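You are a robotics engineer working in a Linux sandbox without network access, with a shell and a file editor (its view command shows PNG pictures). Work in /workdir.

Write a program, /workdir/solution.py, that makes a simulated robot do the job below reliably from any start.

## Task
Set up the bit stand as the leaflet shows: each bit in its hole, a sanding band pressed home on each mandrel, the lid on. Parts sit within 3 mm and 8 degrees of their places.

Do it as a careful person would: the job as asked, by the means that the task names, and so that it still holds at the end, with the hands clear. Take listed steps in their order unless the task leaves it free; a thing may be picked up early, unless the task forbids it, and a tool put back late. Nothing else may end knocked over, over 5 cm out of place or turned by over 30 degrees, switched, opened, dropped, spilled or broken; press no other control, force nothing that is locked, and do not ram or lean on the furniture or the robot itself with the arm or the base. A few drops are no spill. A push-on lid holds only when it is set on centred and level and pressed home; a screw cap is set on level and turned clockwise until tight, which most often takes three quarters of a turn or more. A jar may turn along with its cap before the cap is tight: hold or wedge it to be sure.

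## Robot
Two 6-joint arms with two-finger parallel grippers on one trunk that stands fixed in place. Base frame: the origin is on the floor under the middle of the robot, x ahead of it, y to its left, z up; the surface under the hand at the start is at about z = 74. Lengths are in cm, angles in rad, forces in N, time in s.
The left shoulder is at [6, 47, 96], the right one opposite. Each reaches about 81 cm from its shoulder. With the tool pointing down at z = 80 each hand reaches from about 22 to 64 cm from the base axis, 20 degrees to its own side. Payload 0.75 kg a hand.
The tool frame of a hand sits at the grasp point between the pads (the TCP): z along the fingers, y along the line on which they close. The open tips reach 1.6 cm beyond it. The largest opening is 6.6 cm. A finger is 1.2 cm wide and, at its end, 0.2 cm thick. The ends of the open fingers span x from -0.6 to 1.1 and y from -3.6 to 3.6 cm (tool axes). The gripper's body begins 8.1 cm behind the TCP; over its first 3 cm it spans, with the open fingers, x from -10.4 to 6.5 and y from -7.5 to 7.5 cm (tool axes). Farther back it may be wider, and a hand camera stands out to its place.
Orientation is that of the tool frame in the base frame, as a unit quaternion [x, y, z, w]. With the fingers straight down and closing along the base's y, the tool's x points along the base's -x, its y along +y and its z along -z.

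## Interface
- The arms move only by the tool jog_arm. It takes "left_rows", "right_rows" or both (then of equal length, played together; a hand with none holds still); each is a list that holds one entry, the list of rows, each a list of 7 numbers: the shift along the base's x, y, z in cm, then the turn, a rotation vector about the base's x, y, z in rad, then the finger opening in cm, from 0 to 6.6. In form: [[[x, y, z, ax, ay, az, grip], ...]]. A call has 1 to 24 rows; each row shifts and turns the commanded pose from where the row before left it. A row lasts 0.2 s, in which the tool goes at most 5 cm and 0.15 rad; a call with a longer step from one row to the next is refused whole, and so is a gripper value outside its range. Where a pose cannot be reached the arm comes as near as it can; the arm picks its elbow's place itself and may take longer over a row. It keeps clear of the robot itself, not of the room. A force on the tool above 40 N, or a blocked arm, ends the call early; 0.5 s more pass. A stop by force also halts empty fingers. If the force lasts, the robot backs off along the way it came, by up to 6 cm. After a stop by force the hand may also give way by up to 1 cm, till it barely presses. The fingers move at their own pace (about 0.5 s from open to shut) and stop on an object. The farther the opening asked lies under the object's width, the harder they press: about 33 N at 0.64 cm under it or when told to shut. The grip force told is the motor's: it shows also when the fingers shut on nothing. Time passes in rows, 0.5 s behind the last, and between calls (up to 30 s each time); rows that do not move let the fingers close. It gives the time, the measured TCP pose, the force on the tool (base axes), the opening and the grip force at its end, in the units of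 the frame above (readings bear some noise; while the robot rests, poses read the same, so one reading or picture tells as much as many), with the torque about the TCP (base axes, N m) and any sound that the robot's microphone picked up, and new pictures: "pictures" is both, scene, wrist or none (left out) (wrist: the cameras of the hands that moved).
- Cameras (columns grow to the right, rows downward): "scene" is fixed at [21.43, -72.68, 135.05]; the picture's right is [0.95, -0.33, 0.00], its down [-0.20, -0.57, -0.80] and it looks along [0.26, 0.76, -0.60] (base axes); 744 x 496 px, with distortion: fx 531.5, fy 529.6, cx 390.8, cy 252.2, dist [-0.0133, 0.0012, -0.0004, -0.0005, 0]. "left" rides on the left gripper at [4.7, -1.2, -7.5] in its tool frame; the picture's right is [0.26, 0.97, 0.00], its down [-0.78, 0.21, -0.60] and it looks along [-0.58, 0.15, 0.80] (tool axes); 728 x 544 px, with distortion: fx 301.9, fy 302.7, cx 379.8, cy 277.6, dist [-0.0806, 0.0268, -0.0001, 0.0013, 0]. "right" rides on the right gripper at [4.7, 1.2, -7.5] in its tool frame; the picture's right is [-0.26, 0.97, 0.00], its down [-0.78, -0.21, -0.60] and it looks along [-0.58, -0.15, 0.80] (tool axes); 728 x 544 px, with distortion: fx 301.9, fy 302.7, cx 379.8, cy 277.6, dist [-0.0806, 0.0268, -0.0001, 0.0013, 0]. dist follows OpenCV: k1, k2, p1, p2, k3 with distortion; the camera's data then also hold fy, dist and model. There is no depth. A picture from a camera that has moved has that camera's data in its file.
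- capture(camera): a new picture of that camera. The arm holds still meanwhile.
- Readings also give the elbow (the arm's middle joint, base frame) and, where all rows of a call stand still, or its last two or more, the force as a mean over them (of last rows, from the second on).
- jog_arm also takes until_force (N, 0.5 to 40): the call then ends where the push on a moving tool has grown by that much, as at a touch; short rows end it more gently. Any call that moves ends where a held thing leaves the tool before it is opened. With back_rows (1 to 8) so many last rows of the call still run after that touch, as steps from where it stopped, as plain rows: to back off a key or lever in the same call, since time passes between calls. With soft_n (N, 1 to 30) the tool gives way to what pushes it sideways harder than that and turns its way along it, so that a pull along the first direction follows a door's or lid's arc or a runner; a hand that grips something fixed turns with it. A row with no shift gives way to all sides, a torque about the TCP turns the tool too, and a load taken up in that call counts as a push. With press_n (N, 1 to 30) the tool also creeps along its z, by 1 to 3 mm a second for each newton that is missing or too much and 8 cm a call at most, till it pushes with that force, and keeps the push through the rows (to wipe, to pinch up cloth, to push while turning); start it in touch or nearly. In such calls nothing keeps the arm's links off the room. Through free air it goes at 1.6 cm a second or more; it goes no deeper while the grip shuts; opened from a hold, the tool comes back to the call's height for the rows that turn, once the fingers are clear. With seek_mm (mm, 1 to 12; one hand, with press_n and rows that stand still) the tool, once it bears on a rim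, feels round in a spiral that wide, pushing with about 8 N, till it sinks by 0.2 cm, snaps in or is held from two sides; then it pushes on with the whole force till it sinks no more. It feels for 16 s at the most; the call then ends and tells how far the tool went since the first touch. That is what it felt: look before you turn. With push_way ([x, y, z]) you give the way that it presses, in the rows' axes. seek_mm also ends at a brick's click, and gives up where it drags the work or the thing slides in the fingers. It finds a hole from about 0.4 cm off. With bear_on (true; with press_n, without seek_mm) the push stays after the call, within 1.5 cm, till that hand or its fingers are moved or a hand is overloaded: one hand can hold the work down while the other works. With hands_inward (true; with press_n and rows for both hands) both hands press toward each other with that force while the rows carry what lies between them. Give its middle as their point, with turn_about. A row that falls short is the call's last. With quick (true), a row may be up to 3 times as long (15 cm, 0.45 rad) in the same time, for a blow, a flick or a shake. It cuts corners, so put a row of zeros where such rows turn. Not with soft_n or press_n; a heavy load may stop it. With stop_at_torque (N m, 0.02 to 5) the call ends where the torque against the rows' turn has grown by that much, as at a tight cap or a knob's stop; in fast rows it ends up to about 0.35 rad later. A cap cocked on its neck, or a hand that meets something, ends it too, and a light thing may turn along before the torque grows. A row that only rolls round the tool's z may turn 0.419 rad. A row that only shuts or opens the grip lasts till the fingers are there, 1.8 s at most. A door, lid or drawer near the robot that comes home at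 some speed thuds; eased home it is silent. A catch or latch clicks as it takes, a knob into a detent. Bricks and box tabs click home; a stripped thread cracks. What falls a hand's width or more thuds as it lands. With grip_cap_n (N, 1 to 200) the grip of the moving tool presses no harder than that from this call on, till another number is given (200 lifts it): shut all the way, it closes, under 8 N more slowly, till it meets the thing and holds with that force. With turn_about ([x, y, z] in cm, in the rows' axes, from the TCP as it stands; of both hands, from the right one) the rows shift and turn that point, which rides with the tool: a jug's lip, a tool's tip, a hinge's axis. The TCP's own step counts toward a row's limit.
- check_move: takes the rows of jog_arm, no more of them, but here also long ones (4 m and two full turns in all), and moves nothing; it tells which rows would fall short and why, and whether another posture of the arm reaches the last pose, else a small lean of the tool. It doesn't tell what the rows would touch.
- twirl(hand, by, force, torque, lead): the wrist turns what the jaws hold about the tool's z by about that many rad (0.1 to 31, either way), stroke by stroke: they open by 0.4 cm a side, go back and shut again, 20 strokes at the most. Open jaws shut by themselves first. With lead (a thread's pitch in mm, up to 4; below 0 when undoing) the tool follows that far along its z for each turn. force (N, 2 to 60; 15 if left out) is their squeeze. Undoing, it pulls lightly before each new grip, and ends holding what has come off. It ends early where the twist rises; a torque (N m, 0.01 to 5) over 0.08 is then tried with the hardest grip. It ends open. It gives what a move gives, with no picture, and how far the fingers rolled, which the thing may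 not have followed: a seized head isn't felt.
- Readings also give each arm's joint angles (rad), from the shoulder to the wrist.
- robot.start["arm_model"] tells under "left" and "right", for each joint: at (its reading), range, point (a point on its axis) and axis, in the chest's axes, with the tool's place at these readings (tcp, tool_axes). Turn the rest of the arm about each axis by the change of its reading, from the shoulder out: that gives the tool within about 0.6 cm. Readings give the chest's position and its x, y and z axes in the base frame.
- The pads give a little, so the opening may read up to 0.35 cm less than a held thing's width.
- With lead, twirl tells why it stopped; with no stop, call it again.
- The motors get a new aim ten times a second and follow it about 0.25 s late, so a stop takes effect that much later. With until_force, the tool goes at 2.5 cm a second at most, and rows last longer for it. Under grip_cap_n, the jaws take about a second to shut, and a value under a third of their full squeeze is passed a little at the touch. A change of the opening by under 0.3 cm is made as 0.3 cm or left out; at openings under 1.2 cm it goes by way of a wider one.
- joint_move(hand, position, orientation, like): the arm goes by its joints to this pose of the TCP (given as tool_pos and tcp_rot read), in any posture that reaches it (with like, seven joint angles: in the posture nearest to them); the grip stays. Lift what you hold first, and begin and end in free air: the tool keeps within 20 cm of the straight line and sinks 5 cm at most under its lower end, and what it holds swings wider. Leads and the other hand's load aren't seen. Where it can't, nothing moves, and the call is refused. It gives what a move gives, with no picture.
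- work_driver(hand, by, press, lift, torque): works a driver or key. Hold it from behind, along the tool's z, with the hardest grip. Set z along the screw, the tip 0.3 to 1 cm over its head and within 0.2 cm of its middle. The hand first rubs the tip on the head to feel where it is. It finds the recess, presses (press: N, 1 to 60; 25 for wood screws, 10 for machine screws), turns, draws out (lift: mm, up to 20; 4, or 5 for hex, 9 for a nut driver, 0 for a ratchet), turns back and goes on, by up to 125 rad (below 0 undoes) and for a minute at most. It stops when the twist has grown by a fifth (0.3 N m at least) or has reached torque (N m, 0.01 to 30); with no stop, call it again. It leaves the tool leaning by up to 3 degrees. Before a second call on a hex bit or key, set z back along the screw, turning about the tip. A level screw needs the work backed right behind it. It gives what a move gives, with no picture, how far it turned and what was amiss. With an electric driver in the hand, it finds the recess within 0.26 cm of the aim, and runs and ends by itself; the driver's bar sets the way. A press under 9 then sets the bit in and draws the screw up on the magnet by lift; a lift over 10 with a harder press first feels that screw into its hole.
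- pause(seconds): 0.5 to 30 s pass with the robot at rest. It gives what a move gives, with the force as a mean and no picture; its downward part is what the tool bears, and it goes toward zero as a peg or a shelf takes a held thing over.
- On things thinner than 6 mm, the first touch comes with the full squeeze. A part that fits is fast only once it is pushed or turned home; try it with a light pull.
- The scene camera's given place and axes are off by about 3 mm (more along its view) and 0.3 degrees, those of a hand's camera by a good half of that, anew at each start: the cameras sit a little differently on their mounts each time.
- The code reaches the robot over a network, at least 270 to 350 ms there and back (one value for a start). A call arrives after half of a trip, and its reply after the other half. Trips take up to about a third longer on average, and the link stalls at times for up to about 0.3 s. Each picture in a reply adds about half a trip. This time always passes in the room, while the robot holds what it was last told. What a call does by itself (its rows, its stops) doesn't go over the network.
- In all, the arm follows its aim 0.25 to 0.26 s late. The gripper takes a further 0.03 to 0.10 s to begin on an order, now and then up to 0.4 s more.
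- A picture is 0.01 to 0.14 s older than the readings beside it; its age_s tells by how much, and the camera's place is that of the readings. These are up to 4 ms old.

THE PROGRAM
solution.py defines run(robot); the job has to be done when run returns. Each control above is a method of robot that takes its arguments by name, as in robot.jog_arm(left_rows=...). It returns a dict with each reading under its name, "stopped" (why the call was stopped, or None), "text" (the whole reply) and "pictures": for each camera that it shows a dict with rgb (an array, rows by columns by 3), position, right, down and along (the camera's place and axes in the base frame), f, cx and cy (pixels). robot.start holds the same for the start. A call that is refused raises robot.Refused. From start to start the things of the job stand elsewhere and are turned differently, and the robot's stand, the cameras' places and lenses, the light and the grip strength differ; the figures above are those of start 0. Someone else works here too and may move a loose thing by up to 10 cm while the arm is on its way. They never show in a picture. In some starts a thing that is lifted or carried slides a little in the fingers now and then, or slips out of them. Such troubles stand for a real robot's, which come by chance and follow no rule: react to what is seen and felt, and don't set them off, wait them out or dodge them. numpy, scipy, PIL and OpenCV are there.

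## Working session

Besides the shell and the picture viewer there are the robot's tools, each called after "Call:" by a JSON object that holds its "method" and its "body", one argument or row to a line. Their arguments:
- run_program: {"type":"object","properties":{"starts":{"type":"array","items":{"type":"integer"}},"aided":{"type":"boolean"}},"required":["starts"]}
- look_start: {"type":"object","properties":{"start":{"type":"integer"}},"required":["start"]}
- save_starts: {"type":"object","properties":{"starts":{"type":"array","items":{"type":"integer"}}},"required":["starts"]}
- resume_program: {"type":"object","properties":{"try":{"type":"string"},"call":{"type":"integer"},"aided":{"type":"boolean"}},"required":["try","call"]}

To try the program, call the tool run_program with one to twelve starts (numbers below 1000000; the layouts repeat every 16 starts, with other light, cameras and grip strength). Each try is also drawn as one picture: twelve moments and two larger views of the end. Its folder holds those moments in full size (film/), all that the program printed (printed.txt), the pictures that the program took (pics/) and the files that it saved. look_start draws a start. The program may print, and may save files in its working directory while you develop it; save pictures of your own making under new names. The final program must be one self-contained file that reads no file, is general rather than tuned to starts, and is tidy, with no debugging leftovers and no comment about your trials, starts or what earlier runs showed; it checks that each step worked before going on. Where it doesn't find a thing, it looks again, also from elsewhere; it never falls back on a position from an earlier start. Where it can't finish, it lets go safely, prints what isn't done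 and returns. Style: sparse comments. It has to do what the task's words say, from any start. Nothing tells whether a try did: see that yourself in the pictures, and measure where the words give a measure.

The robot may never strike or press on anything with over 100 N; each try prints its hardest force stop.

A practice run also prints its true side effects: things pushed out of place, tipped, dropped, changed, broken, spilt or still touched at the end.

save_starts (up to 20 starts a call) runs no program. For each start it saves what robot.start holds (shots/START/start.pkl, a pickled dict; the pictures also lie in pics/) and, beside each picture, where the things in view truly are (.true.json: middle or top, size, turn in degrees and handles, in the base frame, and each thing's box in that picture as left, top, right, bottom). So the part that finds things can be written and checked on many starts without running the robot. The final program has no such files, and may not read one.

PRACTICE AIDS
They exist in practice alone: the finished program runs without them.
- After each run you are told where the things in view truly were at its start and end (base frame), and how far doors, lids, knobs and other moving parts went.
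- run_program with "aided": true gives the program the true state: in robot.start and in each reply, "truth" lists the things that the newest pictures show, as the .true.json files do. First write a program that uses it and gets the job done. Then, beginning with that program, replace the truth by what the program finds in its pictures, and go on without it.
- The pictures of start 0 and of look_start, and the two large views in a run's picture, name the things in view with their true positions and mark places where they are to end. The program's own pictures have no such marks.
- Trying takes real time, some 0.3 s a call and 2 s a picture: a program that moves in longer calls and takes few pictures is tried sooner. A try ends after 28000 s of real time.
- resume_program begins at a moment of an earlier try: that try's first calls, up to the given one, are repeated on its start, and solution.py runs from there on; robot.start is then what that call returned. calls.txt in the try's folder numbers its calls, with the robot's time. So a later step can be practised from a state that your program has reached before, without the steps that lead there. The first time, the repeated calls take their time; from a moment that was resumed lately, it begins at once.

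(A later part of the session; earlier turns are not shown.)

```bash
cd /workdir && cat src/h_handling.py
```

```text
# ---------------------------------------------------------------- picking and placing

GRIP_HEIGHT = {'mandrel': 3.1, 'flame': 3.1, 'carbide': 3.15, 'polisher': 2.9, 'brush': 3.5, 'band': 0.75, 'lid': 5.15}
GIRTH = {'mandrel': 0.36, 'flame': 0.34, 'carbide': 0.4, 'polisher': 0.55, 'brush': 0.55, 'band': 0.62, 'lid': 1.4}
STAGES = [(x, y) for x in (33, 37, 41, 45) for y in range(-32, 33, 4)]
CORNERS = np.array([[0.85, 0, 1.58], [-0.14, 0, 1.53]])
HEELS = {False: (np.array([1.02, 0, 0.7]), 0.193), True: (np.array([-0.45, 0, 0.68]), 0.35)}


def foot_first(thing, t, R):
    """A held thing's frame in the tool's axes. Until a band has been tried, either end can be its foot."""
    if not thing.keyed and R[2, 2] > 0:
        return t + BAND_LENGTH * R[:, 2], R @ np.diag([1.0, -1, -1])
    return t, R


class Grasp:
    """A tool orientation, and a point on the thing's axis that a point of the tool is to meet."""

    def __init__(self, arm, thing, R, height, on_tool, opening, cost, skew=0.0):
        self.arm, self.thing, self.opening, self.cost, self.skew = arm, thing, opening, cost, skew
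        self.height, self.on_tool = height, np.array(on_tool, float)
        self.planned, self.staged = (R, thing.yaw()), False

    def R(self):
        R, yaw = self.planned
        return R if self.thing.stands() else rz(wrap(self.thing.yaw() - yaw, np.pi)) @ R

    def point(self):
        return self.thing.at(self.height)

    def p(self):
        return self.point() - self.R() @ self.on_tool

    def lower(self, over=0.0, force=5.0, step=0.2):
        """Lowers the hand to a height over the grasp, and keeps it turned as planned."""
        return self.arm.sink(self.on_tool, self.point() + over * UP, force, step, steer=lambda: self.R() @ self.arm.pose()[1].T)

    def in_hand(self):
        t, R = self.thing.pose()
        return foot_first(self.thing, (t - self.p()) @ self.R(), self.R().T @ R)


class Planner(Scene):
    def grasps(self, arm, thing):
        if thing.stands():
            inverted = thing.axis()[2] < 0
            height, best = (0.5, 0.8) if inverted else (GRIP_HEIGHT[thing.kind], 0.5)
            for turned, tilt in itertools.product(np.arange(-1.05, 1.06, 0.15), np.arange(0.2, 1.0, 0.08)):
                azimuth = arm.heading(thing.at(0)) + turned
                oblique = thing.on('board') and np.sin(2 * (azimuth - thing.carrier.yaw())) ** 2  # a slot's corners are its weak spots
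                yield Grasp(arm, thing, stance(azimuth, tilt, inverted), height, [0.42 - 0.12 * inverted, 0, 1.55],
                            3.2 if thing.kind == 'lid' else 2.0, 0.2 * abs(turned) + 0.6 * abs(tilt - best) + 0.3 * oblique)
            return
        for quarter, skew, tilt in itertools.product(range(4), (0, -0.35, 0.35), np.arange(0.06, 0.93, 0.06)):
            endwise = quarter % 2
            if skew and (endwise or not thing.colour):
                continue
            if thing.colour:
                height, level = BAND_LENGTH / 2, BAND_RADIUS
            else:
                height = LENGTH[thing.kind] / 2 if endwise else GRIP_HEIGHT[thing.kind] + 0.2
                level = REST[thing.kind][0] + REST[thing.kind][1] * height
            azimuth = thing.yaw() + quarter * np.pi / 2 + skew
            R = stance(azimuth, tilt)
            middle = rz(azimuth) @ [0.5 - 0.42 * tilt, 0, level - 0.03]
            for opening in (1.9, 1.4):
                yield Grasp(arm, thing, R, height, CORNERS[0] + middle @ R, opening + (LENGTH[thing.kind] - 0.76) * endwise,
                            (0.5 if thing.colour else 1.5) * endwise + 1.9 - opening + 0.3 * abs(tilt - 0.6) + 3 * abs(skew), skew)

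    def placings(self, arm, thing, t, R, goal, spare):
        """Hand poses that stand a thing, held at t and R, on a goal; each with its cost."""
        S = swing(R[:, 2], UP)
        straight = arm.heading(goal) - bearing(S[:, 2])
        turns = straight + np.arange(-0.9, 0.91, 0.15)
        if thing.kind == 'lid':
            turns = self.base.yaw() - bearing((S @ R)[:, 0]) + np.array([0, np.pi])
        for angle in turns if S[2, 2] < -0.5 - 0.12 * spare else ():
            tool = rz(angle) @ S
            ease = min(arm.ease(goal + h * UP - tool @ t, tool) for h in (0, 4))
            if ease > 0.4 * spare - 0.3:
                yield 1 - ease + 0.25 * abs(wrap(angle - straight)) + self.whim(), goal - tool @ t, tool

    def best_placing(self, arm, thing, t, R, goal, blocks, spare=0):
        """With spare, it leaves a margin for a hold that turns out otherwise than planned."""
        best = None
        for cost, p, tool in sorted(self.placings(arm, thing, t, R, goal, spare), key=lambda c: c[0]):
            if best and cost > best[0]:
                break
            room = self.room(p, tool, 1.6, blocks)
            cost += 2 * max(0.25 - room, 0)
            if room > 0.15 * spare - 0.15 and (best is None or cost < best[0]):
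                best = cost, p, tool
        return best

    def feasible(self, thing, arms):
        """The grasps that are in reach and have room, cheapest first."""
        blocks = self.blocks([thing, thing.carrier] if thing.on('mandrel') else [thing])
        options = [(g.cost + 1 - ease + self.whim(), g) for arm in arms for g in self.grasps(arm, thing)
                   for ease in [min(arm.ease(g.p() + h * UP, g.R()) for h in (0, 4))] if ease > 0]
        return ((cost, g) for cost, g in sorted(options, key=lambda c: c[0]) if self.room(g.p(), g.R(), g.opening, blocks) > 0)

    def plan(self, thing, goal, without=()):
        """The cheapest grasp that one hand can both take and set down on the goal, with its cost."""
        blocks, best, known = self.blocks([thing, *without]), (np.inf, None), {}
        for cost, grasp in self.feasible(thing, self.arms):
            if cost > best[0]:
                break
            t, R = grasp.in_hand()
            key = grasp.arm, *np.round(R[:, 2] if thing.kind != 'lid' else R.ravel(), 2)
            if key not in known:
                known[key] = self.best_placing(grasp.arm, thing, t, R, goal, blocks, 1)
            if known[key] and cost + known[key][0] < best[0]:
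                best = cost + known[key][0], grasp
        return best

    def stagings(self, arm, thing, t, R, up):
        """Hand poses that lay a held thing on the bare table, easiest first; each with the thing as it then lies.
        up is the tool's direction that was up when it took the thing. Without it, the thing is stood on its foot."""
        axis = R[:, 2]
        S = swing(axis, UP)
        if up is not None and (thing.kind in HEADS or axis @ up < 0.7):
            S = swing(up - 0.3 * UP - (up - 0.3 * UP) @ axis * axis, UP)
        V = thing.shape(UP).V @ R.T + t
        height = TABLE - (np.vstack([V, CORNERS]) @ S[2]).min()
        blocks, options = self.blocks([thing]), []
        for spot, turned in itertools.product(STAGES, np.arange(-1.5, 1.6, 0.3)):
            tool = rz(arm.heading(np.r_[spot, 0]) + turned - bearing(S[:, 2])) @ S
            p = np.r_[spot - (tool @ t)[:2], height]
            ease = min(arm.ease(p + h * UP, tool) for h in (0, 4))
            if ease > 0.2:
                options.append((1 - ease + 0.1 * abs(turned) + 0.01 * norm(spot - thing.at(0)[:2]), p, tool))
        for _, p, tool in sorted(options, key=lambda c: c[0]):
            points = V[::2] @ tool.T + p
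            if self.gaps(points, blocks)[0].min() > 2.5 and points[:, 0].min() > NEAR and self.room(p, tool, 2.4, blocks) > 0:
                laid = copy.copy(thing)
                laid.put(p + tool @ t, tool @ R, None)
                yield p, tool, laid

    def best_staging(self, arm, thing, t, R, up, goal, without):
        """A staging from which the thing can well be brought to the goal, with its cost."""
        best = np.inf, None
        for p, tool, laid in itertools.islice(self.stagings(arm, thing, t, R, up), 0, 300, 3):
            cost = self.plan(laid, goal, [thing, *without])[0]
            if cost < best[0]:
                best = cost, (p, tool)
            if cost < 0.35:
                break
        return best

    def choose(self, thing, goal, without):
        """A grasp that leads to the goal, directly or by way of a staging."""
        cost, grasp = self.plan(thing, goal, without)
        if cost < 1.0:
            return grasp
        for _, other in itertools.islice(self.feasible(thing, self.arms), 0, 24, 4):
            if self.best_staging(other.arm, thing, *other.in_hand(), other.R()[2], goal, without)[0] < cost - 0.4:
                other.staged = True
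                return other
        if grasp is None:
            raise Trouble(f'no hand can get at the {thing}')
        return grasp


class Handler(Planner):
    def sight_before_grasp(self, grasp, first):
        arm, thing = grasp.arm, grasp.thing
        view = self.look(arm)[0]
        if thing.on('mandrel'):
            score = self.align(self.clear_of(view, thing), thing, 0.15)
        elif thing.sunk:
            if not self.register(view, thing.carrier, 14 * first, first):
                raise Trouble(f'the {thing.carrier} has moved')
            self.peer(view, arm)
            thing.plant(thing.carrier, thing.hole)
            shift, score = thing.offset(self.clear_of(view, thing), 0.1)
            thing.put(thing.at(0) + shift, thing.pose()[1], thing.carrier)
        elif thing.kind == 'lid':
            if first:
                seen = spot_knob(view, lambda middle: view.on_plane(middle, thing.at(KNOB_TOP - 0.6)[2])[0] - (KNOB_TOP - 0.6) * UP)
                if seen is None or norm(seen - thing.at(0)) > 2:
                    raise Trouble('the lid is not where it was')
                thing.put(seen, thing.pose()[1], None)
            t, score = fit_knob(view, thing.at(0), 0.15)
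            thing.put(t, thing.pose()[1], None)
        else:
            if first:
                seen = thing.colour and self.spot_band(view, thing.colour)
                if seen and norm(seen.middle() - thing.middle()) < 1.8:
                    thing.move_over(seen.middle())
                else:
                    thing.follow(view, 27)
                thing.trace(view, 0.15)
                self.align(view, thing, 0.4)
            thing.follow(view, 12)
            score = thing.trace(view, 0.15)[0]
        if score < (0.5 if thing.colour and not thing.stands() else 0.3):
            raise Trouble(f'the {thing} is not where it was')

    def settle(self, grasp):
        """Sets the open fingers down round a lying thing. The touch tells how high the hand truly is."""
        arm = grasp.arm
        for _ in range(4):
            if not grasp.lower(-1.0, 4.0):
                arm.bias[2] += np.clip(grasp.point()[2] - arm.point(grasp.on_tool)[2], -0.25, 1)
            self.sight_before_grasp(grasp, False)
            miss = grasp.point() - arm.point(grasp.on_tool)
            if norm(miss) < 0.22:
                return
            arm.rise(1.2)
        raise Trouble(f'the fingers do not get round the {grasp.thing}')

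    def straddle(self, grasp):
        """Lowers the open fingers round a standing thing. One that stands in a hole must not be pushed aside as they shut."""
        arm, thing = grasp.arm, grasp.thing
        for k in range(4):
            grasp.lower()
            if thing.sunk:
                self.sight_before_grasp(grasp, False)
            arm.centre(grasp.on_tool, grasp.point())
            if norm(grasp.point() - arm.point(grasp.on_tool)) < 0.22 + 0.04 * k:
                return
            arm.rise(1.4)
        raise Trouble(f'the fingers do not get round the {thing}')

    def approach(self, grasp):
        arm, thing = grasp.arm, grasp.thing
        arm.grip = grasp.opening
        self.travel(arm, grasp.p() + 4.5 * UP, grasp.R())
        self.sight_before_grasp(grasp, True)
        S = grasp.R() @ arm.pose()[1].T
        if norm(rotvec(S)) > 0.04:
            arm.swivel(S, grasp.on_tool)
            arm.rise(0)
        grasp.lower(thing.model()[1][:, 2].max() + 0.4 - grasp.point()[2] if thing.stands() else 1.1, step=0.3)
        self.sight_before_grasp(grasp, False)
        if thing.stands():
            self.straddle(grasp)
        else:
            self.settle(grasp)

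    def clasp(self, grasp):
        """Shuts the fingers, and tells whether they hold the thing. A bit that is wedged askew in its hole seems too wide."""
        arm, girth = grasp.arm, GIRTH[grasp.thing.kind]
        for force in (8, 8) if grasp.opening > 4 else (24,) if 0.5 < girth < 1 else (12, 12, 200):
            width = arm.set_grip(0, grip_cap_n=force)
            if grasp.thing.sunk and force == 12 and width > girth + 0.21 + 0.5 * self.unrest:
                return False
        return width >= girth and not self.link.reply['stopped']

    def pick(self, grasp):
        arm, thing = grasp.arm, grasp.thing
        self.approach(grasp)
        if not self.clasp(grasp):
            arm.set_grip(grasp.opening)
            arm.lift(3)
            raise Trouble(f'the fingers got no good hold of the {thing}')
        before = copy.copy(thing)
        thing.put(*thing.pose(), arm)
        if grasp.skew:
            S = swing(thing.R[:, 2], thing.R[:, 2] * [1, 0, 1])
            thing.t, thing.R = thing.t + grasp.height * (thing.R - S @ thing.R)[:, 2], S @ thing.R
        thing.t[1] -= (thing.t + thing.R[:, 2] * grasp.height)[1]
        thing.t, thing.R = foot_first(thing, thing.t, thing.R)
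        thing.sunk, arm.held, arm.taken, arm.up, arm.setbacks = 0.0, thing, (thing.t, thing.R), arm.pose()[1][2], 0
        if self.loose.get(thing.name) is thing:
            del self.loose[thing.name]
        self.draw_out(arm, before)

    def draw_out(self, arm, before):
        """Lifts what has just been grasped, and puts it back if its holder comes along."""
        thing, start = arm.held, arm.point(TIP)
        if before.on('mandrel'):
            self.watch(arm, before.carrier.at(FLANGE))
            arm.lift(1.05, 0.3)
            stuck = self.has_risen(before.carrier, self.other(arm), (arm.point(TIP) - start)[2], thing)
            if not stuck:
                arm.climb(start + 2.2 * UP, 0.3)
        else:
            arm.lift(*(0.8, 0.35) if before.sunk else (2.2,))
            stuck = before.sunk and not all(self.work_loose(arm, before.carrier, start + h * UP) for h in (0.8, 2.2))
        self.check_hold(arm)
        if stuck:
            arm.sink(TIP, start + 0.15 * UP)
            self.release(arm)
            vars(thing).update(vars(before))
            arm.lift(3)
            raise Trouble(f'the {before.carrier} came up with the {thing}')

    def work_loose(self, arm, holder, goal):
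        """Draws a bit up to a goal, and rocks it while its holder hangs on. Tells whether the holder stayed down."""
        bias = arm.bias
        for k in range(4):
            if k:
                arm.rock(arm.held.t + arm.held.R[:, 2])
            arm.climb(goal)
            down = self.register(self.look(arm)[0], holder, 24 * (k > 0)) and bias[2] - arm.bias[2] < 0.35
            arm.bias = bias
            self.check_hold(arm)
            if down:
                return True
        return False

    def has_risen(self, mandrel, watcher, height, band):
        view = self.look(watcher)[0]
        self.register(view, self.base, 12)
        view, scores = self.clear_of(view, mandrel).masked([band]), []
        for rise in (0, height / 2, height):
            probe = copy.copy(mandrel)
            probe.t, probe.sunk = probe.t + rise * UP, probe.sunk - rise
            scores.append(probe.refine([view], [0.02, 0.02, 0.01 + 0.15 * rise, 0.02, 0.02, 0], 0.8, reaches=(3, 2, 1.5)))
        return max(scores[1:]) > scores[0] + 0.05

    @staticmethod
    def check_hold(arm):
        if arm.width() < 0.15:
            raise Trouble(f'the {arm.held} has slipped out of the fingers')

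    def release(self, arm):
        arm.set_grip(min(max(arm.width() + 1.1, 1.6), WIDE))
        arm.held = None

    def set_aside(self, arm, goal, without):
        thing = arm.held
        holds = (thing.t, thing.R, arm.up), (*arm.taken, arm.up), (thing.t, thing.R, None)
        pose = (self.best_staging(arm, thing, *holds[0], goal, without)[1]
                or next((staging for hold in holds for staging in self.stagings(arm, thing, *hold)), ())[:2])
        if not pose:
            raise Trouble(f'there is no place to lay the {thing} down')
        p, R = pose
        self.travel(arm, p + 2 * UP, R)
        arm.sink(np.zeros(3), p - UP, 3.5, 0.25)
        thing.put(*thing.pose(), None)
        self.loose[thing.name] = thing
        self.release(arm)
        arm.lift(3)

    def watch(self, arm, point):
        """Brings the other hand's camera to where it sees, from the side, what a hand does at a point."""
        p, R = arm.pose()
        avoid = np.vstack([self.cloud(arm, p + h * UP, R) for h in (-3, 0, 3)])
        watcher, holes = self.other(arm), np.array([self.base.at(hole, DECK) for hole in BACK_ROW + FRONT_ROW])

        def merit(p, S, ray, distance):
            shown = (np.abs(watcher.lens.pix((holes - p) @ S) - [364, 130]) < [320, 110]).all(1).mean()
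            return abs(ray @ R[:, 1]) + 0.6 * shown - 0.025 * distance - 3 * max(0.5 + ray[2], 0)

        self.vantage(watcher, point, merit, (19, 21, 23, 26, 30), avoid=avoid)

    @staticmethod
    def measure_band(arm, views):
        """Finds by its colour how a held band has slid and turned between the fingers, then fits its outline."""
        band, (t, R), (p, S) = arm.held, arm.taken, arm.pose()
        slides = box(np.linspace(-0.8, 0.4, 13), [0], np.linspace(-0.6, 0.6, 9))
        middles, best = t + R[:, 2] * BAND_LENGTH / 2 + slides, []
        band.t, band.R = t, R
        for angle in np.linspace(-0.7, 0.7, 15):
            axes = np.tile(S @ ry(angle) @ R[:, 2], (len(slides), 1))
            merit = sum(colour_match(view, band, p + middles @ S.T, axes) for view in views) - 0.1 * norm(slides)
            best.append((merit.max() - 0.3 * abs(angle), middles[merit.argmax()], ry(angle) @ R))
        _, middle, band.R = max(best, key=lambda b: b[0])
        band.t = middle - band.R[:, 2] * BAND_LENGTH / 2
        return band.refine(views, [0.12, 0.03, 0.12, 0.03, 0.06, 0.03], BAND_LENGTH / 2, S, (4, 3, 2, 1.5, 1.5))

    @staticmethod
    def measure_bit(arm, views):
        """Fits a held bit where it last was, and from other guesses if it has slid."""
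        thing, (t, R), fits = arm.held, arm.taken, []
        pivot = GRIP_HEIGHT[thing.kind]
        slides = [(t + pivot * R[:, 2] + (slid - pivot) * ry(angle) @ R[:, 2], ry(angle) @ R)
                  for angle, slid in itertools.product((0, -0.2, 0.2, -0.45, 0.45), (0, -0.3, 0.3))]
        for thing.t, thing.R in [(thing.t, thing.R)] * 2 + slides:
            score = thing.refine(views, [0.15, 0.03, 0.15, 0.04, 0.1, 0.04], pivot, arm.pose()[1],
                                 (8, 6, 4, 3, 2, 1.5) if fits else (4, 3, 2, 1.5))
            turned = thing.R[:, 2] - R[:, 2]
            fits.append((score - 0.25 * norm(turned) - 0.15 * norm(thing.t - t + pivot * turned) - 0.04 * (len(fits) > 1),
                         score, thing.t, thing.R))
            if len(fits) > 1 and max(f[1] for f in fits) > 0.75:
                break
        _, thing.score, thing.t, thing.R = max(fits, key=lambda f: f[0])
        return thing.score

    def both_views(self, arm, search):
        """Views of the base from a hand that holds something and from the other. The first may show too little of it."""
        views = self.look(arm, self.other(arm))
        self.check_hold(arm)
        if not self.register(views[1], self.base, search):
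            raise Trouble('the base is not where it was')
        self.register(views[0], self.base, search)
        return views

    def inspect(self, arm, search=0, mandrel=None):
        """Measures the held thing, and a mandrel under it, against the base with both cameras."""
        thing, views = arm.held, self.both_views(arm, search)
        t, R = self.base.pose()
        for view in views:
            self.peer(view, arm)
            view.solids.append(ConvexHull(slab(7.15, 3.75, (0, DECK - 0.05)) @ R.T + t).equations)
        own, side = (self.clear_of(v, thing) for v in views)
        score = (self.measure_band if thing.colour else self.measure_bit)(arm, [own, side])
        if thing.colour and thing.exposure(side) > 0.3:
            score = min(score, copy.copy(thing).refine([side], np.zeros(6), 0, reaches=[1.5]))
        if score < 0.25:
            raise Trouble(f'the two cameras do not agree about the {thing}')
        if mandrel:
            mandrel.plant(self.base, mandrel.hole)
            views = [self.clear_of(v, mandrel).masked([thing]) for v in views]
            mandrel.score = mandrel.refine(views, [0.01, 0.01, 0.005, 0.015, 0.015, 0], 0.8, reaches=(3, 2, 1.5, 1.5))
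            if mandrel.score < 0.5:
                mandrel.plant(self.base, mandrel.hole)
        return score

    def carry(self, arm, goal, over, without=()):
        """Takes the held thing to a height over its goal, and has the other hand watch."""
        thing = arm.held
        _, p, R = self.best_placing(arm, thing, thing.t, thing.R, goal, self.blocks(without))
        self.travel(arm, p + over * UP, R)
        self.watch(arm, goal + (over - 1.5) * UP)

    def line_up(self, arm, goal, mandrel=None):
        """Brings the held thing upright over a goal, and measures it there."""
        thing = arm.held
        for _ in range(5):
            if thing.axis()[2] < np.cos(0.04):
                S = swing(thing.axis(), UP)
                R = S @ arm.pose()[1]
                if thing.axis()[2] < np.cos(0.3) or arm.ease(goal() - R @ thing.t, R) < -0.4:
                    raise Trouble(f'the {thing} has turned in the fingers')
                arm.swivel(S, thing.t)
                arm.rise(max(goal()[2] + 2.2 - thing.at(0)[2], 0))
            arm.sink(thing.t, goal() + 1.3 * UP)
            self.inspect(arm, 0, mandrel)
            if thing.axis()[2] > np.cos(0.05) and norm((thing.at(0) - goal())[:2]) < 0.35:
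                return
            arm.rise(0.8)

    def insert(self, arm, hole):
        thing = arm.held
        mouth = lambda: self.base.at(hole, DECK)
        self.carry(arm, mouth() - 1.2 * UP, 3.7)
        self.inspect(arm, 12)
        for k in range(6):
            self.line_up(arm, mouth)
            arm.sink(thing.t, mouth() + 0.25 * UP)
            if norm((thing.at(0) - mouth())[:2]) < 0.12 + 0.01 * k:
                arm.sink(thing.t, mouth() - 0.5 * UP)
                self.inspect(arm)
                off = thing.at(0) - mouth()
                if off[2] < -0.25 and norm(off[:2]) < -0.6 * off[2]:
                    break
            arm.rise(2.0)
        else:
            raise Trouble(f'the {thing} does not go into its hole')
        arm.sink(thing.t, mouth() - (BORE_DEPTH - 0.4) * UP, 8)
        self.release(arm)
        thing.plant(self.base, hole)
        arm.lift(2.0)

    def sleeve(self, arm, mandrel):
        band = arm.held
        top = lambda: mandrel.at(LENGTH['mandrel'])
        self.carry(arm, mandrel.at(FLANGE - 0.15), 3.9, [mandrel])
        self.inspect(arm, 12, mandrel)
        if mandrel.score < 0.4 and not arm.setbacks:
            raise Trouble(f'no mandrel is to be seen under the {band}')
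        for _ in range(4):
            self.line_up(arm, top, mandrel)
            if arm.sink(band.t, top() - 0.55 * UP, 3.0, 0.12, 14):
                break
            arm.rise(2.0)
        else:
            raise Trouble(f'the {band} does not go onto its mandrel')
        arm.sink(band.t, top() - 1.0 * UP, 5.0)
        self.release(arm)
        band.put(mandrel.at(FLANGE), mandrel.pose()[1], mandrel)
        arm.lift(2.5)

    def measure_lid(self, arm, search=0):
        """Measures the lid while it is high enough for its edges not to be taken for the base's."""
        lid, views = arm.held, self.both_views(arm, search)
        lid.score = lid.refine(views, [0.15, 0.15, 0.15, 0.04, 0.04, 0.04], GRIP_HEIGHT['lid'], reaches=(24, 16, 12, 8, 6, 4, 3, 2, 1.5))
        return lid.score

    def squaring(self, lid):
        """The turn that makes the lid level and square with the base."""
        S = swing(lid.axis(), UP)
        return rz(wrap(self.base.yaw() - bearing(S @ lid.pose()[1][:, 0]), np.pi)) @ S

    def cover(self, arm):
        lid = arm.held
        seat = lambda height=0.0: self.base.at(SEAT + height)
        self.carry(arm, seat(), 5.5)
        for k in range(8):
            self.measure_lid(arm, 12)
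            for _ in range(3):
                if norm(rotvec(self.squaring(lid))) > 0.012:
                    arm.swivel(self.squaring(lid), lid.t)
                    arm.rise(seat(5.5)[2] - lid.at(0)[2])
            arm.sink(lid.t, seat(4.0), steer=lambda: self.squaring(lid))
            self.measure_lid(arm)
            arm.sink(lid.t, seat(1.1), steer=lambda: self.squaring(lid))
            if arm.sink(lid.t, seat(0.35), 3.5, 0.12, 20, lambda: self.squaring(lid)):
                break
            arm.rise(4.5)
        else:
            raise Trouble('the lid does not go over the deck')
        arm.sink(lid.t, seat(-0.5), 4.0)
        arm.press(lid.t + GRIP_HEIGHT['lid'] * lid.R[:, 2], 12)
        self.release(arm)
        lid.put(seat(), self.base.pose()[1], self.base)
        arm.lift(3)

    def press_band(self, band):
        """Presses on a seated band with the flat of the shut fingers."""
        top, blocks, options = band.at(BAND_LENGTH), self.blocks([band, band.carrier]), []
        for arm, over, slope, turned in itertools.product(self.arms, HEELS, np.arange(0.2, 0.5, 0.04), np.arange(-1.2, 1.21, 0.15)):
            heel, taper = HEELS[over]
            R = stance(arm.heading(top) + turned, np.pi / 2 - slope - taper, over)
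            ease = min(arm.ease(top + h * UP - R @ heel, R) for h in (0, 4))
            if ease > 0.2:
                options.append((4 * slope - ease + 0.2 * abs(turned) + 0.01 * norm(arm.point(TIP) - top) + 0.2 * over + self.whim(), arm, heel, R))
        for _, arm, heel, R in sorted(options, key=lambda c: c[0]):
            if self.room(top - R @ heel, R, 0, blocks) > 0.3:
                break
        else:
            raise Trouble(f'there is no room to press the {band}')
        arm.grip = 0
        self.travel(arm, top + 3 * UP - R @ heel, R)
        for height in (1.2, -0.5):
            view = self.look(arm)[0]
            found, view = self.register(view, self.base, 12), self.clear_of(view, band)
            if not (self.align(view, band, 0.15) > 0.5 if band.exposure(view) > 0.4 else found):
                raise Trouble(f'the {band} is not where it was')
            arm.sink(heel, band.at(BAND_LENGTH) + height * UP, 3.0, 0.2)
        arm.press(heel, 21)
        miss = arm.point(heel) - band.at(BAND_LENGTH)
        arm.lift(3)
        if not self.link.snapped and (miss[2] < -0.6 or norm(miss[:2]) > 0.5):
            raise Trouble(f'the fingers slid off the {band}')
```

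```bash
cd /workdir && cat src/i_job.py
```

```text
# ---------------------------------------------------------------- the job

PLAN = ([('mandrel', hole) for hole in BACK_ROW] + list(zip(BAND_ORDER, BACK_ROW)) + list(zip(BIT_ORDER, FRONT_ROW))
        + [('lid', None)])


class Job(Handler):
    def __init__(self, robot):
        super().__init__(robot)
        self.done, self.checked, self.fast, self.wanted = {}, set(), set(), None

    def source(self, name):
        """The thing to work on next: a held or a loose one before one that stands in a holder."""
        free = [t for t in self.things if t.name == name and t not in self.done.values()]
        for thing in free:
            if thing.carrier in self.arms:
                return thing
        stock = sorted((t for t in free if t.sunk or t.on('mandrel')), key=lambda t: t.on('board'))
        return stock[0] if stock and name not in self.loose else self.study(name)

    def fetch(self, thing, goal, without=()):
        """Gets a thing into a hand that can set it on the goal, and gives that hand."""
        for _ in range(4):
            arm, staged = thing.carrier, False
            if arm not in self.arms:
                self.wanted = thing
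                grasp = self.choose(thing, goal, without)
                self.pick(grasp)
                arm, staged = grasp.arm, grasp.staged
            if not staged and self.best_placing(arm, thing, thing.t, thing.R, goal, self.blocks(without)):
                return arm
            self.set_aside(arm, goal, without)
            thing = self.source(thing.name)
        raise Trouble(f'no hand gets a fit hold of the {thing}')

    def shown(self, thing, view):
        """Whether a view shows a thing at its place on the stand."""
        view, probe = self.clear_of(view, thing), copy.copy(thing)
        if thing.kind == 'lid':
            t, score = fit_knob(view, thing.at(0), 0.15)
            return score > 0.55 and norm(np.cross(t - thing.at(0), unit(thing.at(KNOB_TOP) - view.o))) < 0.25
        sigma = [0.1, 0.1, 0.06, 0.03, 0.03, 0] if thing.colour else [0.02, 0.02, 0.02, 0.03, 0.03, 0]
        score = probe.refine([view], sigma, 0.8, reaches=(4, 3, 2, 1.5))
        if thing.exposure(view) < 0.4 or norm(probe.middle() - thing.middle()) > 0.35:
            return False
        if thing.colour:
            return score > 0.6 and tinted(view, thing.colour)[view.cover(*probe.model(), 0) > view.hidden].mean() > 0.35
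        return score > 0.5

    def confirm(self, thing, holder=None):
        """Looks whether a thing is in its place on the stand or another holder: first as the hands are, then from elsewhere."""
        holder = holder or self.base
        point = thing.at(KNOB_TOP) if thing.kind == 'lid' else thing.middle()
        free = sorted((arm for arm in self.arms if not arm.held), key=lambda arm: norm(point - arm.shoulder))
        near = [arm for arm in free if norm(arm.point(TIP) - point) < 22]
        if near and any(self.register(view, holder) and self.shown(thing, view) for view in self.look(*near)):
            return True
        for aside in (0.5, -0.5, 0):
            self.view_from(free[0], point, (19, 22, 26), aside, 1.0)
            view = self.look(free[0])[0]
            if not self.register(view, holder, 12):
                self.refind(holder, free[0])
            elif self.shown(thing, view):
                return True
        return False

    def mislay(self, thing):
        """Notes that a thing is not where it should be, and so lies about somewhere near."""
        self.done = {step: t for step, t in self.done.items() if t is not thing}
        thing.put(np.r_[thing.at(0)[:2], TABLE], ry(np.pi / 2) if thing.kind != 'lid' else rz(thing.yaw()), None)
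        thing.sunk, thing.keyed = 0.0, thing.kind != 'band'
        self.loose[thing.name] = thing

    def expect(self, thing):
        if not self.confirm(thing):
            self.mislay(thing)
            raise Trouble(f'the {thing} is not in its place')

    def find_standing(self, bit):
        """Looks whether a loose bit has dropped into an empty hole near it."""
        for holder, holes in ((self.base, BACK_ROW + FRONT_ROW), (self.board, SLOTS)):
            holes = [hole for hole in holes if norm(holder.at(hole, 0) - bit.at(0)) < 2.5
                     and not any(t.sunk and t.carrier is holder and t.hole == hole for t in self.things)]
            for hole in holes:
                lying = copy.copy(bit)
                bit.plant(holder, hole)
                if self.confirm(bit, holder):
                    del self.loose[bit.name]
                    return
                vars(bit).update(vars(lying))

    def put_bit(self, kind, hole):
        bit = self.source(kind)
        if not (bit.on('base') and bit.sunk and bit.hole == hole):
            arm = self.fetch(bit, self.base.at(hole, DECK - 1.2))
            bit = arm.held
            self.insert(arm, hole)
        return bit

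    def put_band(self, colour, hole):
        mandrel = self.done['mandrel', hole]
        for _ in range(8):
            band = self.source(colour)
            if band.carrier is not mandrel or band.axis()[2] < 0:
                arm = self.fetch(band, mandrel.at(FLANGE - 0.15), [mandrel])
                band = arm.held
                if arm.setbacks:
                    self.expect(mandrel)
                self.sleeve(arm, mandrel)
                if not self.confirm(band):
                    self.mislay(band)
                continue
            if not self.link.snapped and colour not in self.fast:
                self.press_band(band)
            if self.link.snapped or colour in self.fast:
                self.fast.add(colour)
                self.link.snapped = False
                return band
            band.flip()  # it only snaps on with one end first
            band.keyed = True
        raise Trouble(f'the {colour} band does not go home')

    def put_lid(self):
        arm = self.fetch(self.source('lid'), self.base.at(SEAT))
        lid = arm.held
        self.cover(arm)
        return lid

    def do(self, step):
        name, hole = step
        for arm in self.arms:
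            if arm.held and (arm.held.name != name or arm.setbacks > 1 + (name in HEADS)):
                self.set_aside(arm, self.base.at(DECK + 1), [])
        self.done[step] = (self.put_lid() if name == 'lid' else self.put_band(name, hole) if name in BAND_ORDER
                           else self.put_bit(name, hole))

    def advance(self):
        """Checks the last step's result, or all of them before the lid goes on, and does the next step."""
        step = next((step for step in PLAN if step not in self.done), None)
        for thing in self.done.values():
            if thing not in self.checked:
                self.expect(thing)
                self.checked.add(thing)
        if step:
            self.do(step)
            self.checked.discard(self.done[step])
            if len(self.done) == len(PLAN) - 1:
                self.checked -= {t for t in self.done.values() if t.kind != 'mandrel'}
        return step

    def recover(self):
        """Gets the hands clear, and finds out anew where the holders are."""
        for arm in self.arms:
            if arm.held and arm.width() < 0.15:
                self.mislay(arm.held)
                arm.held = None
            if arm.point(TIP)[2] < TABLE + 9:
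                arm.lift(4)
            if arm.held:
                arm.setbacks += 1
                self.park(arm, True)
        free = [arm for arm in self.arms if not arm.held]
        if self.surveyed:
            self.refind(self.base, free[0])
            if self.left in free and any(t.on('board') or t.kind in HEADS and not t.sunk for t in self.things):
                self.refind(self.board, self.left)
            if self.right in free and self.loose:
                with contextlib.suppress(Trouble):
                    self.refind(self.tray, self.right)
            for thing in self.things:
                doubtful = thing.on('mandrel') or thing.sunk and thing is self.wanted
                if doubtful and thing not in self.done.values() and not self.confirm(thing, thing.carrier if thing.sunk else None):
                    self.mislay(thing)
                if thing.kind in HEADS and self.loose.get(thing.name) is thing:
                    self.find_standing(thing)

    def attempt(self, action):
        for k in range(8):
            try:
                self.unrest = 0.08 * k
                if k:
                    self.recover()
                return action()
            except Trouble as trouble:
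                print(f'Trying again: {trouble}.')
                last = trouble
        raise last

    def work(self):
        self.attempt(self.calibrate)
        self.attempt(self.survey)
        for _ in range(len(PLAN) + 8):
            if not self.attempt(self.advance):
                return

    def leave(self):
        """Sets down what is still held, and takes the hands away."""
        for arm in self.arms:
            with contextlib.suppress(Trouble):
                if arm.point(TIP)[2] < TABLE + 9:
                    arm.lift(4)
                if arm.held and arm.width() > 0.15:
                    self.set_aside(arm, self.base.at(DECK), [])
        for arm in self.arms:
            with contextlib.suppress(Trouble):
                self.park(arm)


def run(robot):
    job = Job(robot)
    try:
        job.work()
    except Trouble as trouble:
        print(f'Stopping: {trouble}.')
    job.leave()
    undone = [name for name, hole in PLAN if job.done.get((name, hole)) not in job.checked]
    print(f'Not done: {", ".join(undone)}.' if undone else 'The bit stand is set up.')
```

```bash
cd /workdir && cat wrapper.py && cat exp29.py && cat exp30.py && cat cfg.json && cat pick.py && cat ed.py
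```

```text
import sys, os, traceback, importlib; sys.path.append('/workdir')
from dev import Log
def run(robot):
    import pick
    exp=importlib.import_module(pick.exp(int(os.getcwd().split('start')[-1])))
    robot=Log(robot); out=sys.stdout; sys.stdout=open('out.txt','w',buffering=1)
    try: exp.run(robot)
    except Exception: traceback.print_exc(file=sys.stdout)
    finally: robot.save(); sys.stdout.close(); sys.stdout=out
from dv import *
from exp28 import state, rows
import os
def run(robot):
    D.pics=True; D.cap=99999; robot.save=lambda:None
    Job.search=lambda *a:None; S=D.S=Job(robot); S.attempt(S.calibrate); S.attempt(S.survey); arm=S.left
    rng=np.random.default_rng(int(os.getcwd().split('start')[-1])); out=[]; t0=time.time()
    bits=sorted([t for t in S.things if t.kind in ('flame','carbide','mandrel')],key=lambda b:(b.kind=='mandrel',rng.random())); cur={}
    def tell(tag):
        if 'at' not in cur: return
        try: s=state(S,cur['at'])
        except Trouble: return
        cur['at']=s['at']; print(f"  T {tag} w{s['w']} e{s['e']} z{s['z']:.1f} tilt{s['tilt']} board{s['board']} {s['yaw']} {s['btilt']} roll {arm.pose()[1][2,1]:.3f} call {len(robot.log)-1}")
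    for name in ('set_grip','lift','rock','climb'): wrapm(Arm,name,lambda r,*a,name=name,**k:tell(name))
    for bit in bits:
        if time.time()-t0>800: break
        blocks=S.blocks([bit]); L=LENGTH[bit.kind]; s0=s=None; cur.clear(); D.pics=False
        for _ in range(200):
            az=arm.heading(bit.at(0))+rng.uniform(-.7,.7); g=Grasp(arm,bit,stance(az,0.72),GRIP_HEIGHT[bit.kind],[0.35,0,1.55],2.0,0)
            if np.sin(2*(az-S.board.yaw()))**2>0.3 and min(arm.ease(g.p()+h*UP,g.R()) for h in (0,4))>0.2 and S.room(g.p(),g.R(),2.0,blocks)>0.05: break
        else: continue
        try:
            S.unrest=0.2; S.approach(g); s=s0=state(S,bit.at(L/2)); off=bit.at(L/2)-s0['at']; bt,bR=S.board.pose(); R0=g.R(); g.height+=0.15
            for n in range(70):
                bit.put(s['at']+off-L/2*UP,np.eye(3),None)
                if n%10==0: g.planned=(turn(rng.choice([-1,1])*0.22*rz(az)[:,0])@R0,0); arm.swivel(g.R()@arm.pose()[1].T,g.on_tool)
                if norm(arm.point(g.on_tool)-g.point())>0.3: arm.rise(1.4); g.lower(step=0.3)
                rows(arm,0,0,0,cap=12); rows(arm,0,cap=24); rows(arm,2.0); s=state(S,s['at'])
                if s['wedged'] or norm(s['board']-s0['board'])>3: break
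        except Trouble as e: print('TROUBLE',e)
        rows(arm,2.0,cap=200); arm.lift(4); bit.plant(S.board,bit.hole)
        try:
            S.refind(S.board,arm)
            if not s or not state(S,s['at'])['wedged'] or s['tilt']>40: continue
        except Trouble as e: print('TROUBLE2',e); continue
        D.pics=True; cur['at']=s['at']; print('=====',bit,'closings',n,'#%d'%D.n); tell('wedged'); checkpoint(S,bit,s['at'],name=f'w{len(out)}.pkl')
        rec=dict(kind=bit.kind,a=s,tries=0,ok=False,call=len(robot.log)-1); out.append(rec); goal=S.base.at(BACK_ROW[1],DECK-1.2)
        def act():
            if bit.carrier is arm: return
            if not bit.sunk: print('  LOST'); rec['lost']=True; return
            S.wanted=bit; rec['tries']+=1; S.pick(S.choose(bit,goal,())); tell('picked')
        try: S.attempt(act); rec['ok']=bit.carrier is arm
        except Trouble as t: print('  GAVE UP',t)
        try: rec['b']=state(S,cur['at'])
        except Trouble: pass
        print('  RESULT',rec['kind'],rec['ok'],rec['tries']); cur.clear(); pickle.dump(out,open('bench.pkl','wb'))
        if arm.held:
            S.travel(arm,np.array([30,40+len(out),80.]),stance(0,0.2)); S.release(arm); S.things.remove(bit)
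        if arm.held or S.loose.get(bit.name) is bit: break
from dv import *
from exp28 import state, rows
import os,json
class Lab:
    def __init__(s,S,bit,at): s.S,s.bit,s.at,s.arm=S,bit,at,S.left; s.off=np.zeros(3); s.L=LENGTH[bit.kind]
    def st(s): q=state(s.S,s.at); s.at=q['at']; return q
    def tell(s,tag):
        q=s.st(); p,R=s.arm.pose(); print(f"T {tag} w{q['w']} e{q['e']} z{q['z']:.1f} t{q['tilt']} B{q['board']} {q['yaw']:.0f} {q['btilt']} in{(q['at']+s.off-p)@R}",'STOP' if s.S.link.reply['stopped'] else ''); return q
    def follow(s):
        q=s.st(); d=rz(np.radians(q['yaw']))@np.r_[q['e'],0]; R=turn(np.radians(q['tilt'])*unit(np.cross(UP,d))) if q['tilt']>5 else np.eye(3)
        s.bit.put(q['at']+s.off-s.L/2*R[:,2],R,None); return q,d
    def reach(s,az,tilt,h,x=0.35,along=False,opening=1.8):
        S,arm=s.S,s.arm; q,d=s.follow(); R=stance(az,tilt)
        if along: R=swing(UP,s.bit.axis())@R
        g=Grasp(arm,s.bit,R,h,[x,0,1.55],opening,0); arm.grip=opening
        S.board.put(np.r_[q['board'][:2],TABLE],rz(np.radians(q['yaw'])),None)
        S.travel(arm,g.p()+5*UP,R); S.register(S.look(arm)[0],S.board,14); s.off=(S.board.at(1.2)-q['board'])*[1,1,0]; s.follow()
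        g.lower(2.2,step=0.3); S.register(S.look(arm)[0],S.board,8); s.follow(); g.lower(); s.follow(); arm.centre(g.on_tool,g.point()); s.tell('reached'); return g
    def snatch(s,cap,wait=2,n=3,dz=1.0):
        s.arm.grip=0; s.arm.send([[0,0,0,0,0,0,0]]*wait+[[0,0,dz,0,0,0,0]]*n,grip_cap_n=cap); q=s.tell(f'snatch {cap}')
        for k in range(4):
            if q['z']>3.1 or q['w']<0.15: break
            s.arm.send([[0,0,0.5*(k<2),0,0,0,0]]); q=s.tell(' hold')
        return q['z']>3.1 and q['w']>0.15
    def leave(s):
        if s.st()['btilt']>0: s.arm.shift(-3*UP); s.tell('down')
        rows(s.arm,1.8,cap=200); s.arm.lift(4); return s.tell('left')
def run(robot):
    cfg=json.load(open('/workdir/cfg.json')); D.pics=False
    S,bit,at,_=resume(robot,cfg['run'],cfg['w']); lab=Lab(S,bit,at); arm=S.left; lab.tell('start')
    for tilt,h,cap,along in cfg['trials']:
        print('T ---',tilt,h,cap,along); lab.reach(arm.heading(lab.at),tilt,h,along=along)
        if lab.snatch(cap): print('T SUCCESS'); return
        if not lab.leave()['wedged']: print('T FREED'); return
{"run":"068_start1","w":"w0","trials":[[0.15,2.1,200,0],[0.15,2.1,12,0],[0.15,2.1,5,0],[0.3,2.3,24,0]]}
def exp(s): return 'exp30'
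def sub(f,*pairs):
    f=f if '/' in f or '.' in f else __import__('glob').glob(f'/workdir/src/{f}_*.py')[0]
    s=open(f).read()
    for a,b in pairs:
        assert s.count(a)==1,(f,a,s.count(a))
        s=s.replace(a,b)
    open(f,'w').write(s)
def between(f,a,b,new):
    f=f if '/' in f or '.' in f else __import__('glob').glob(f'/workdir/src/{f}_*.py')[0]
    s=open(f).read(); i=s.index(a); j=s.index(b,i) if b else len(s)
    open(f,'w').write(s[:i]+new+s[j:])
```

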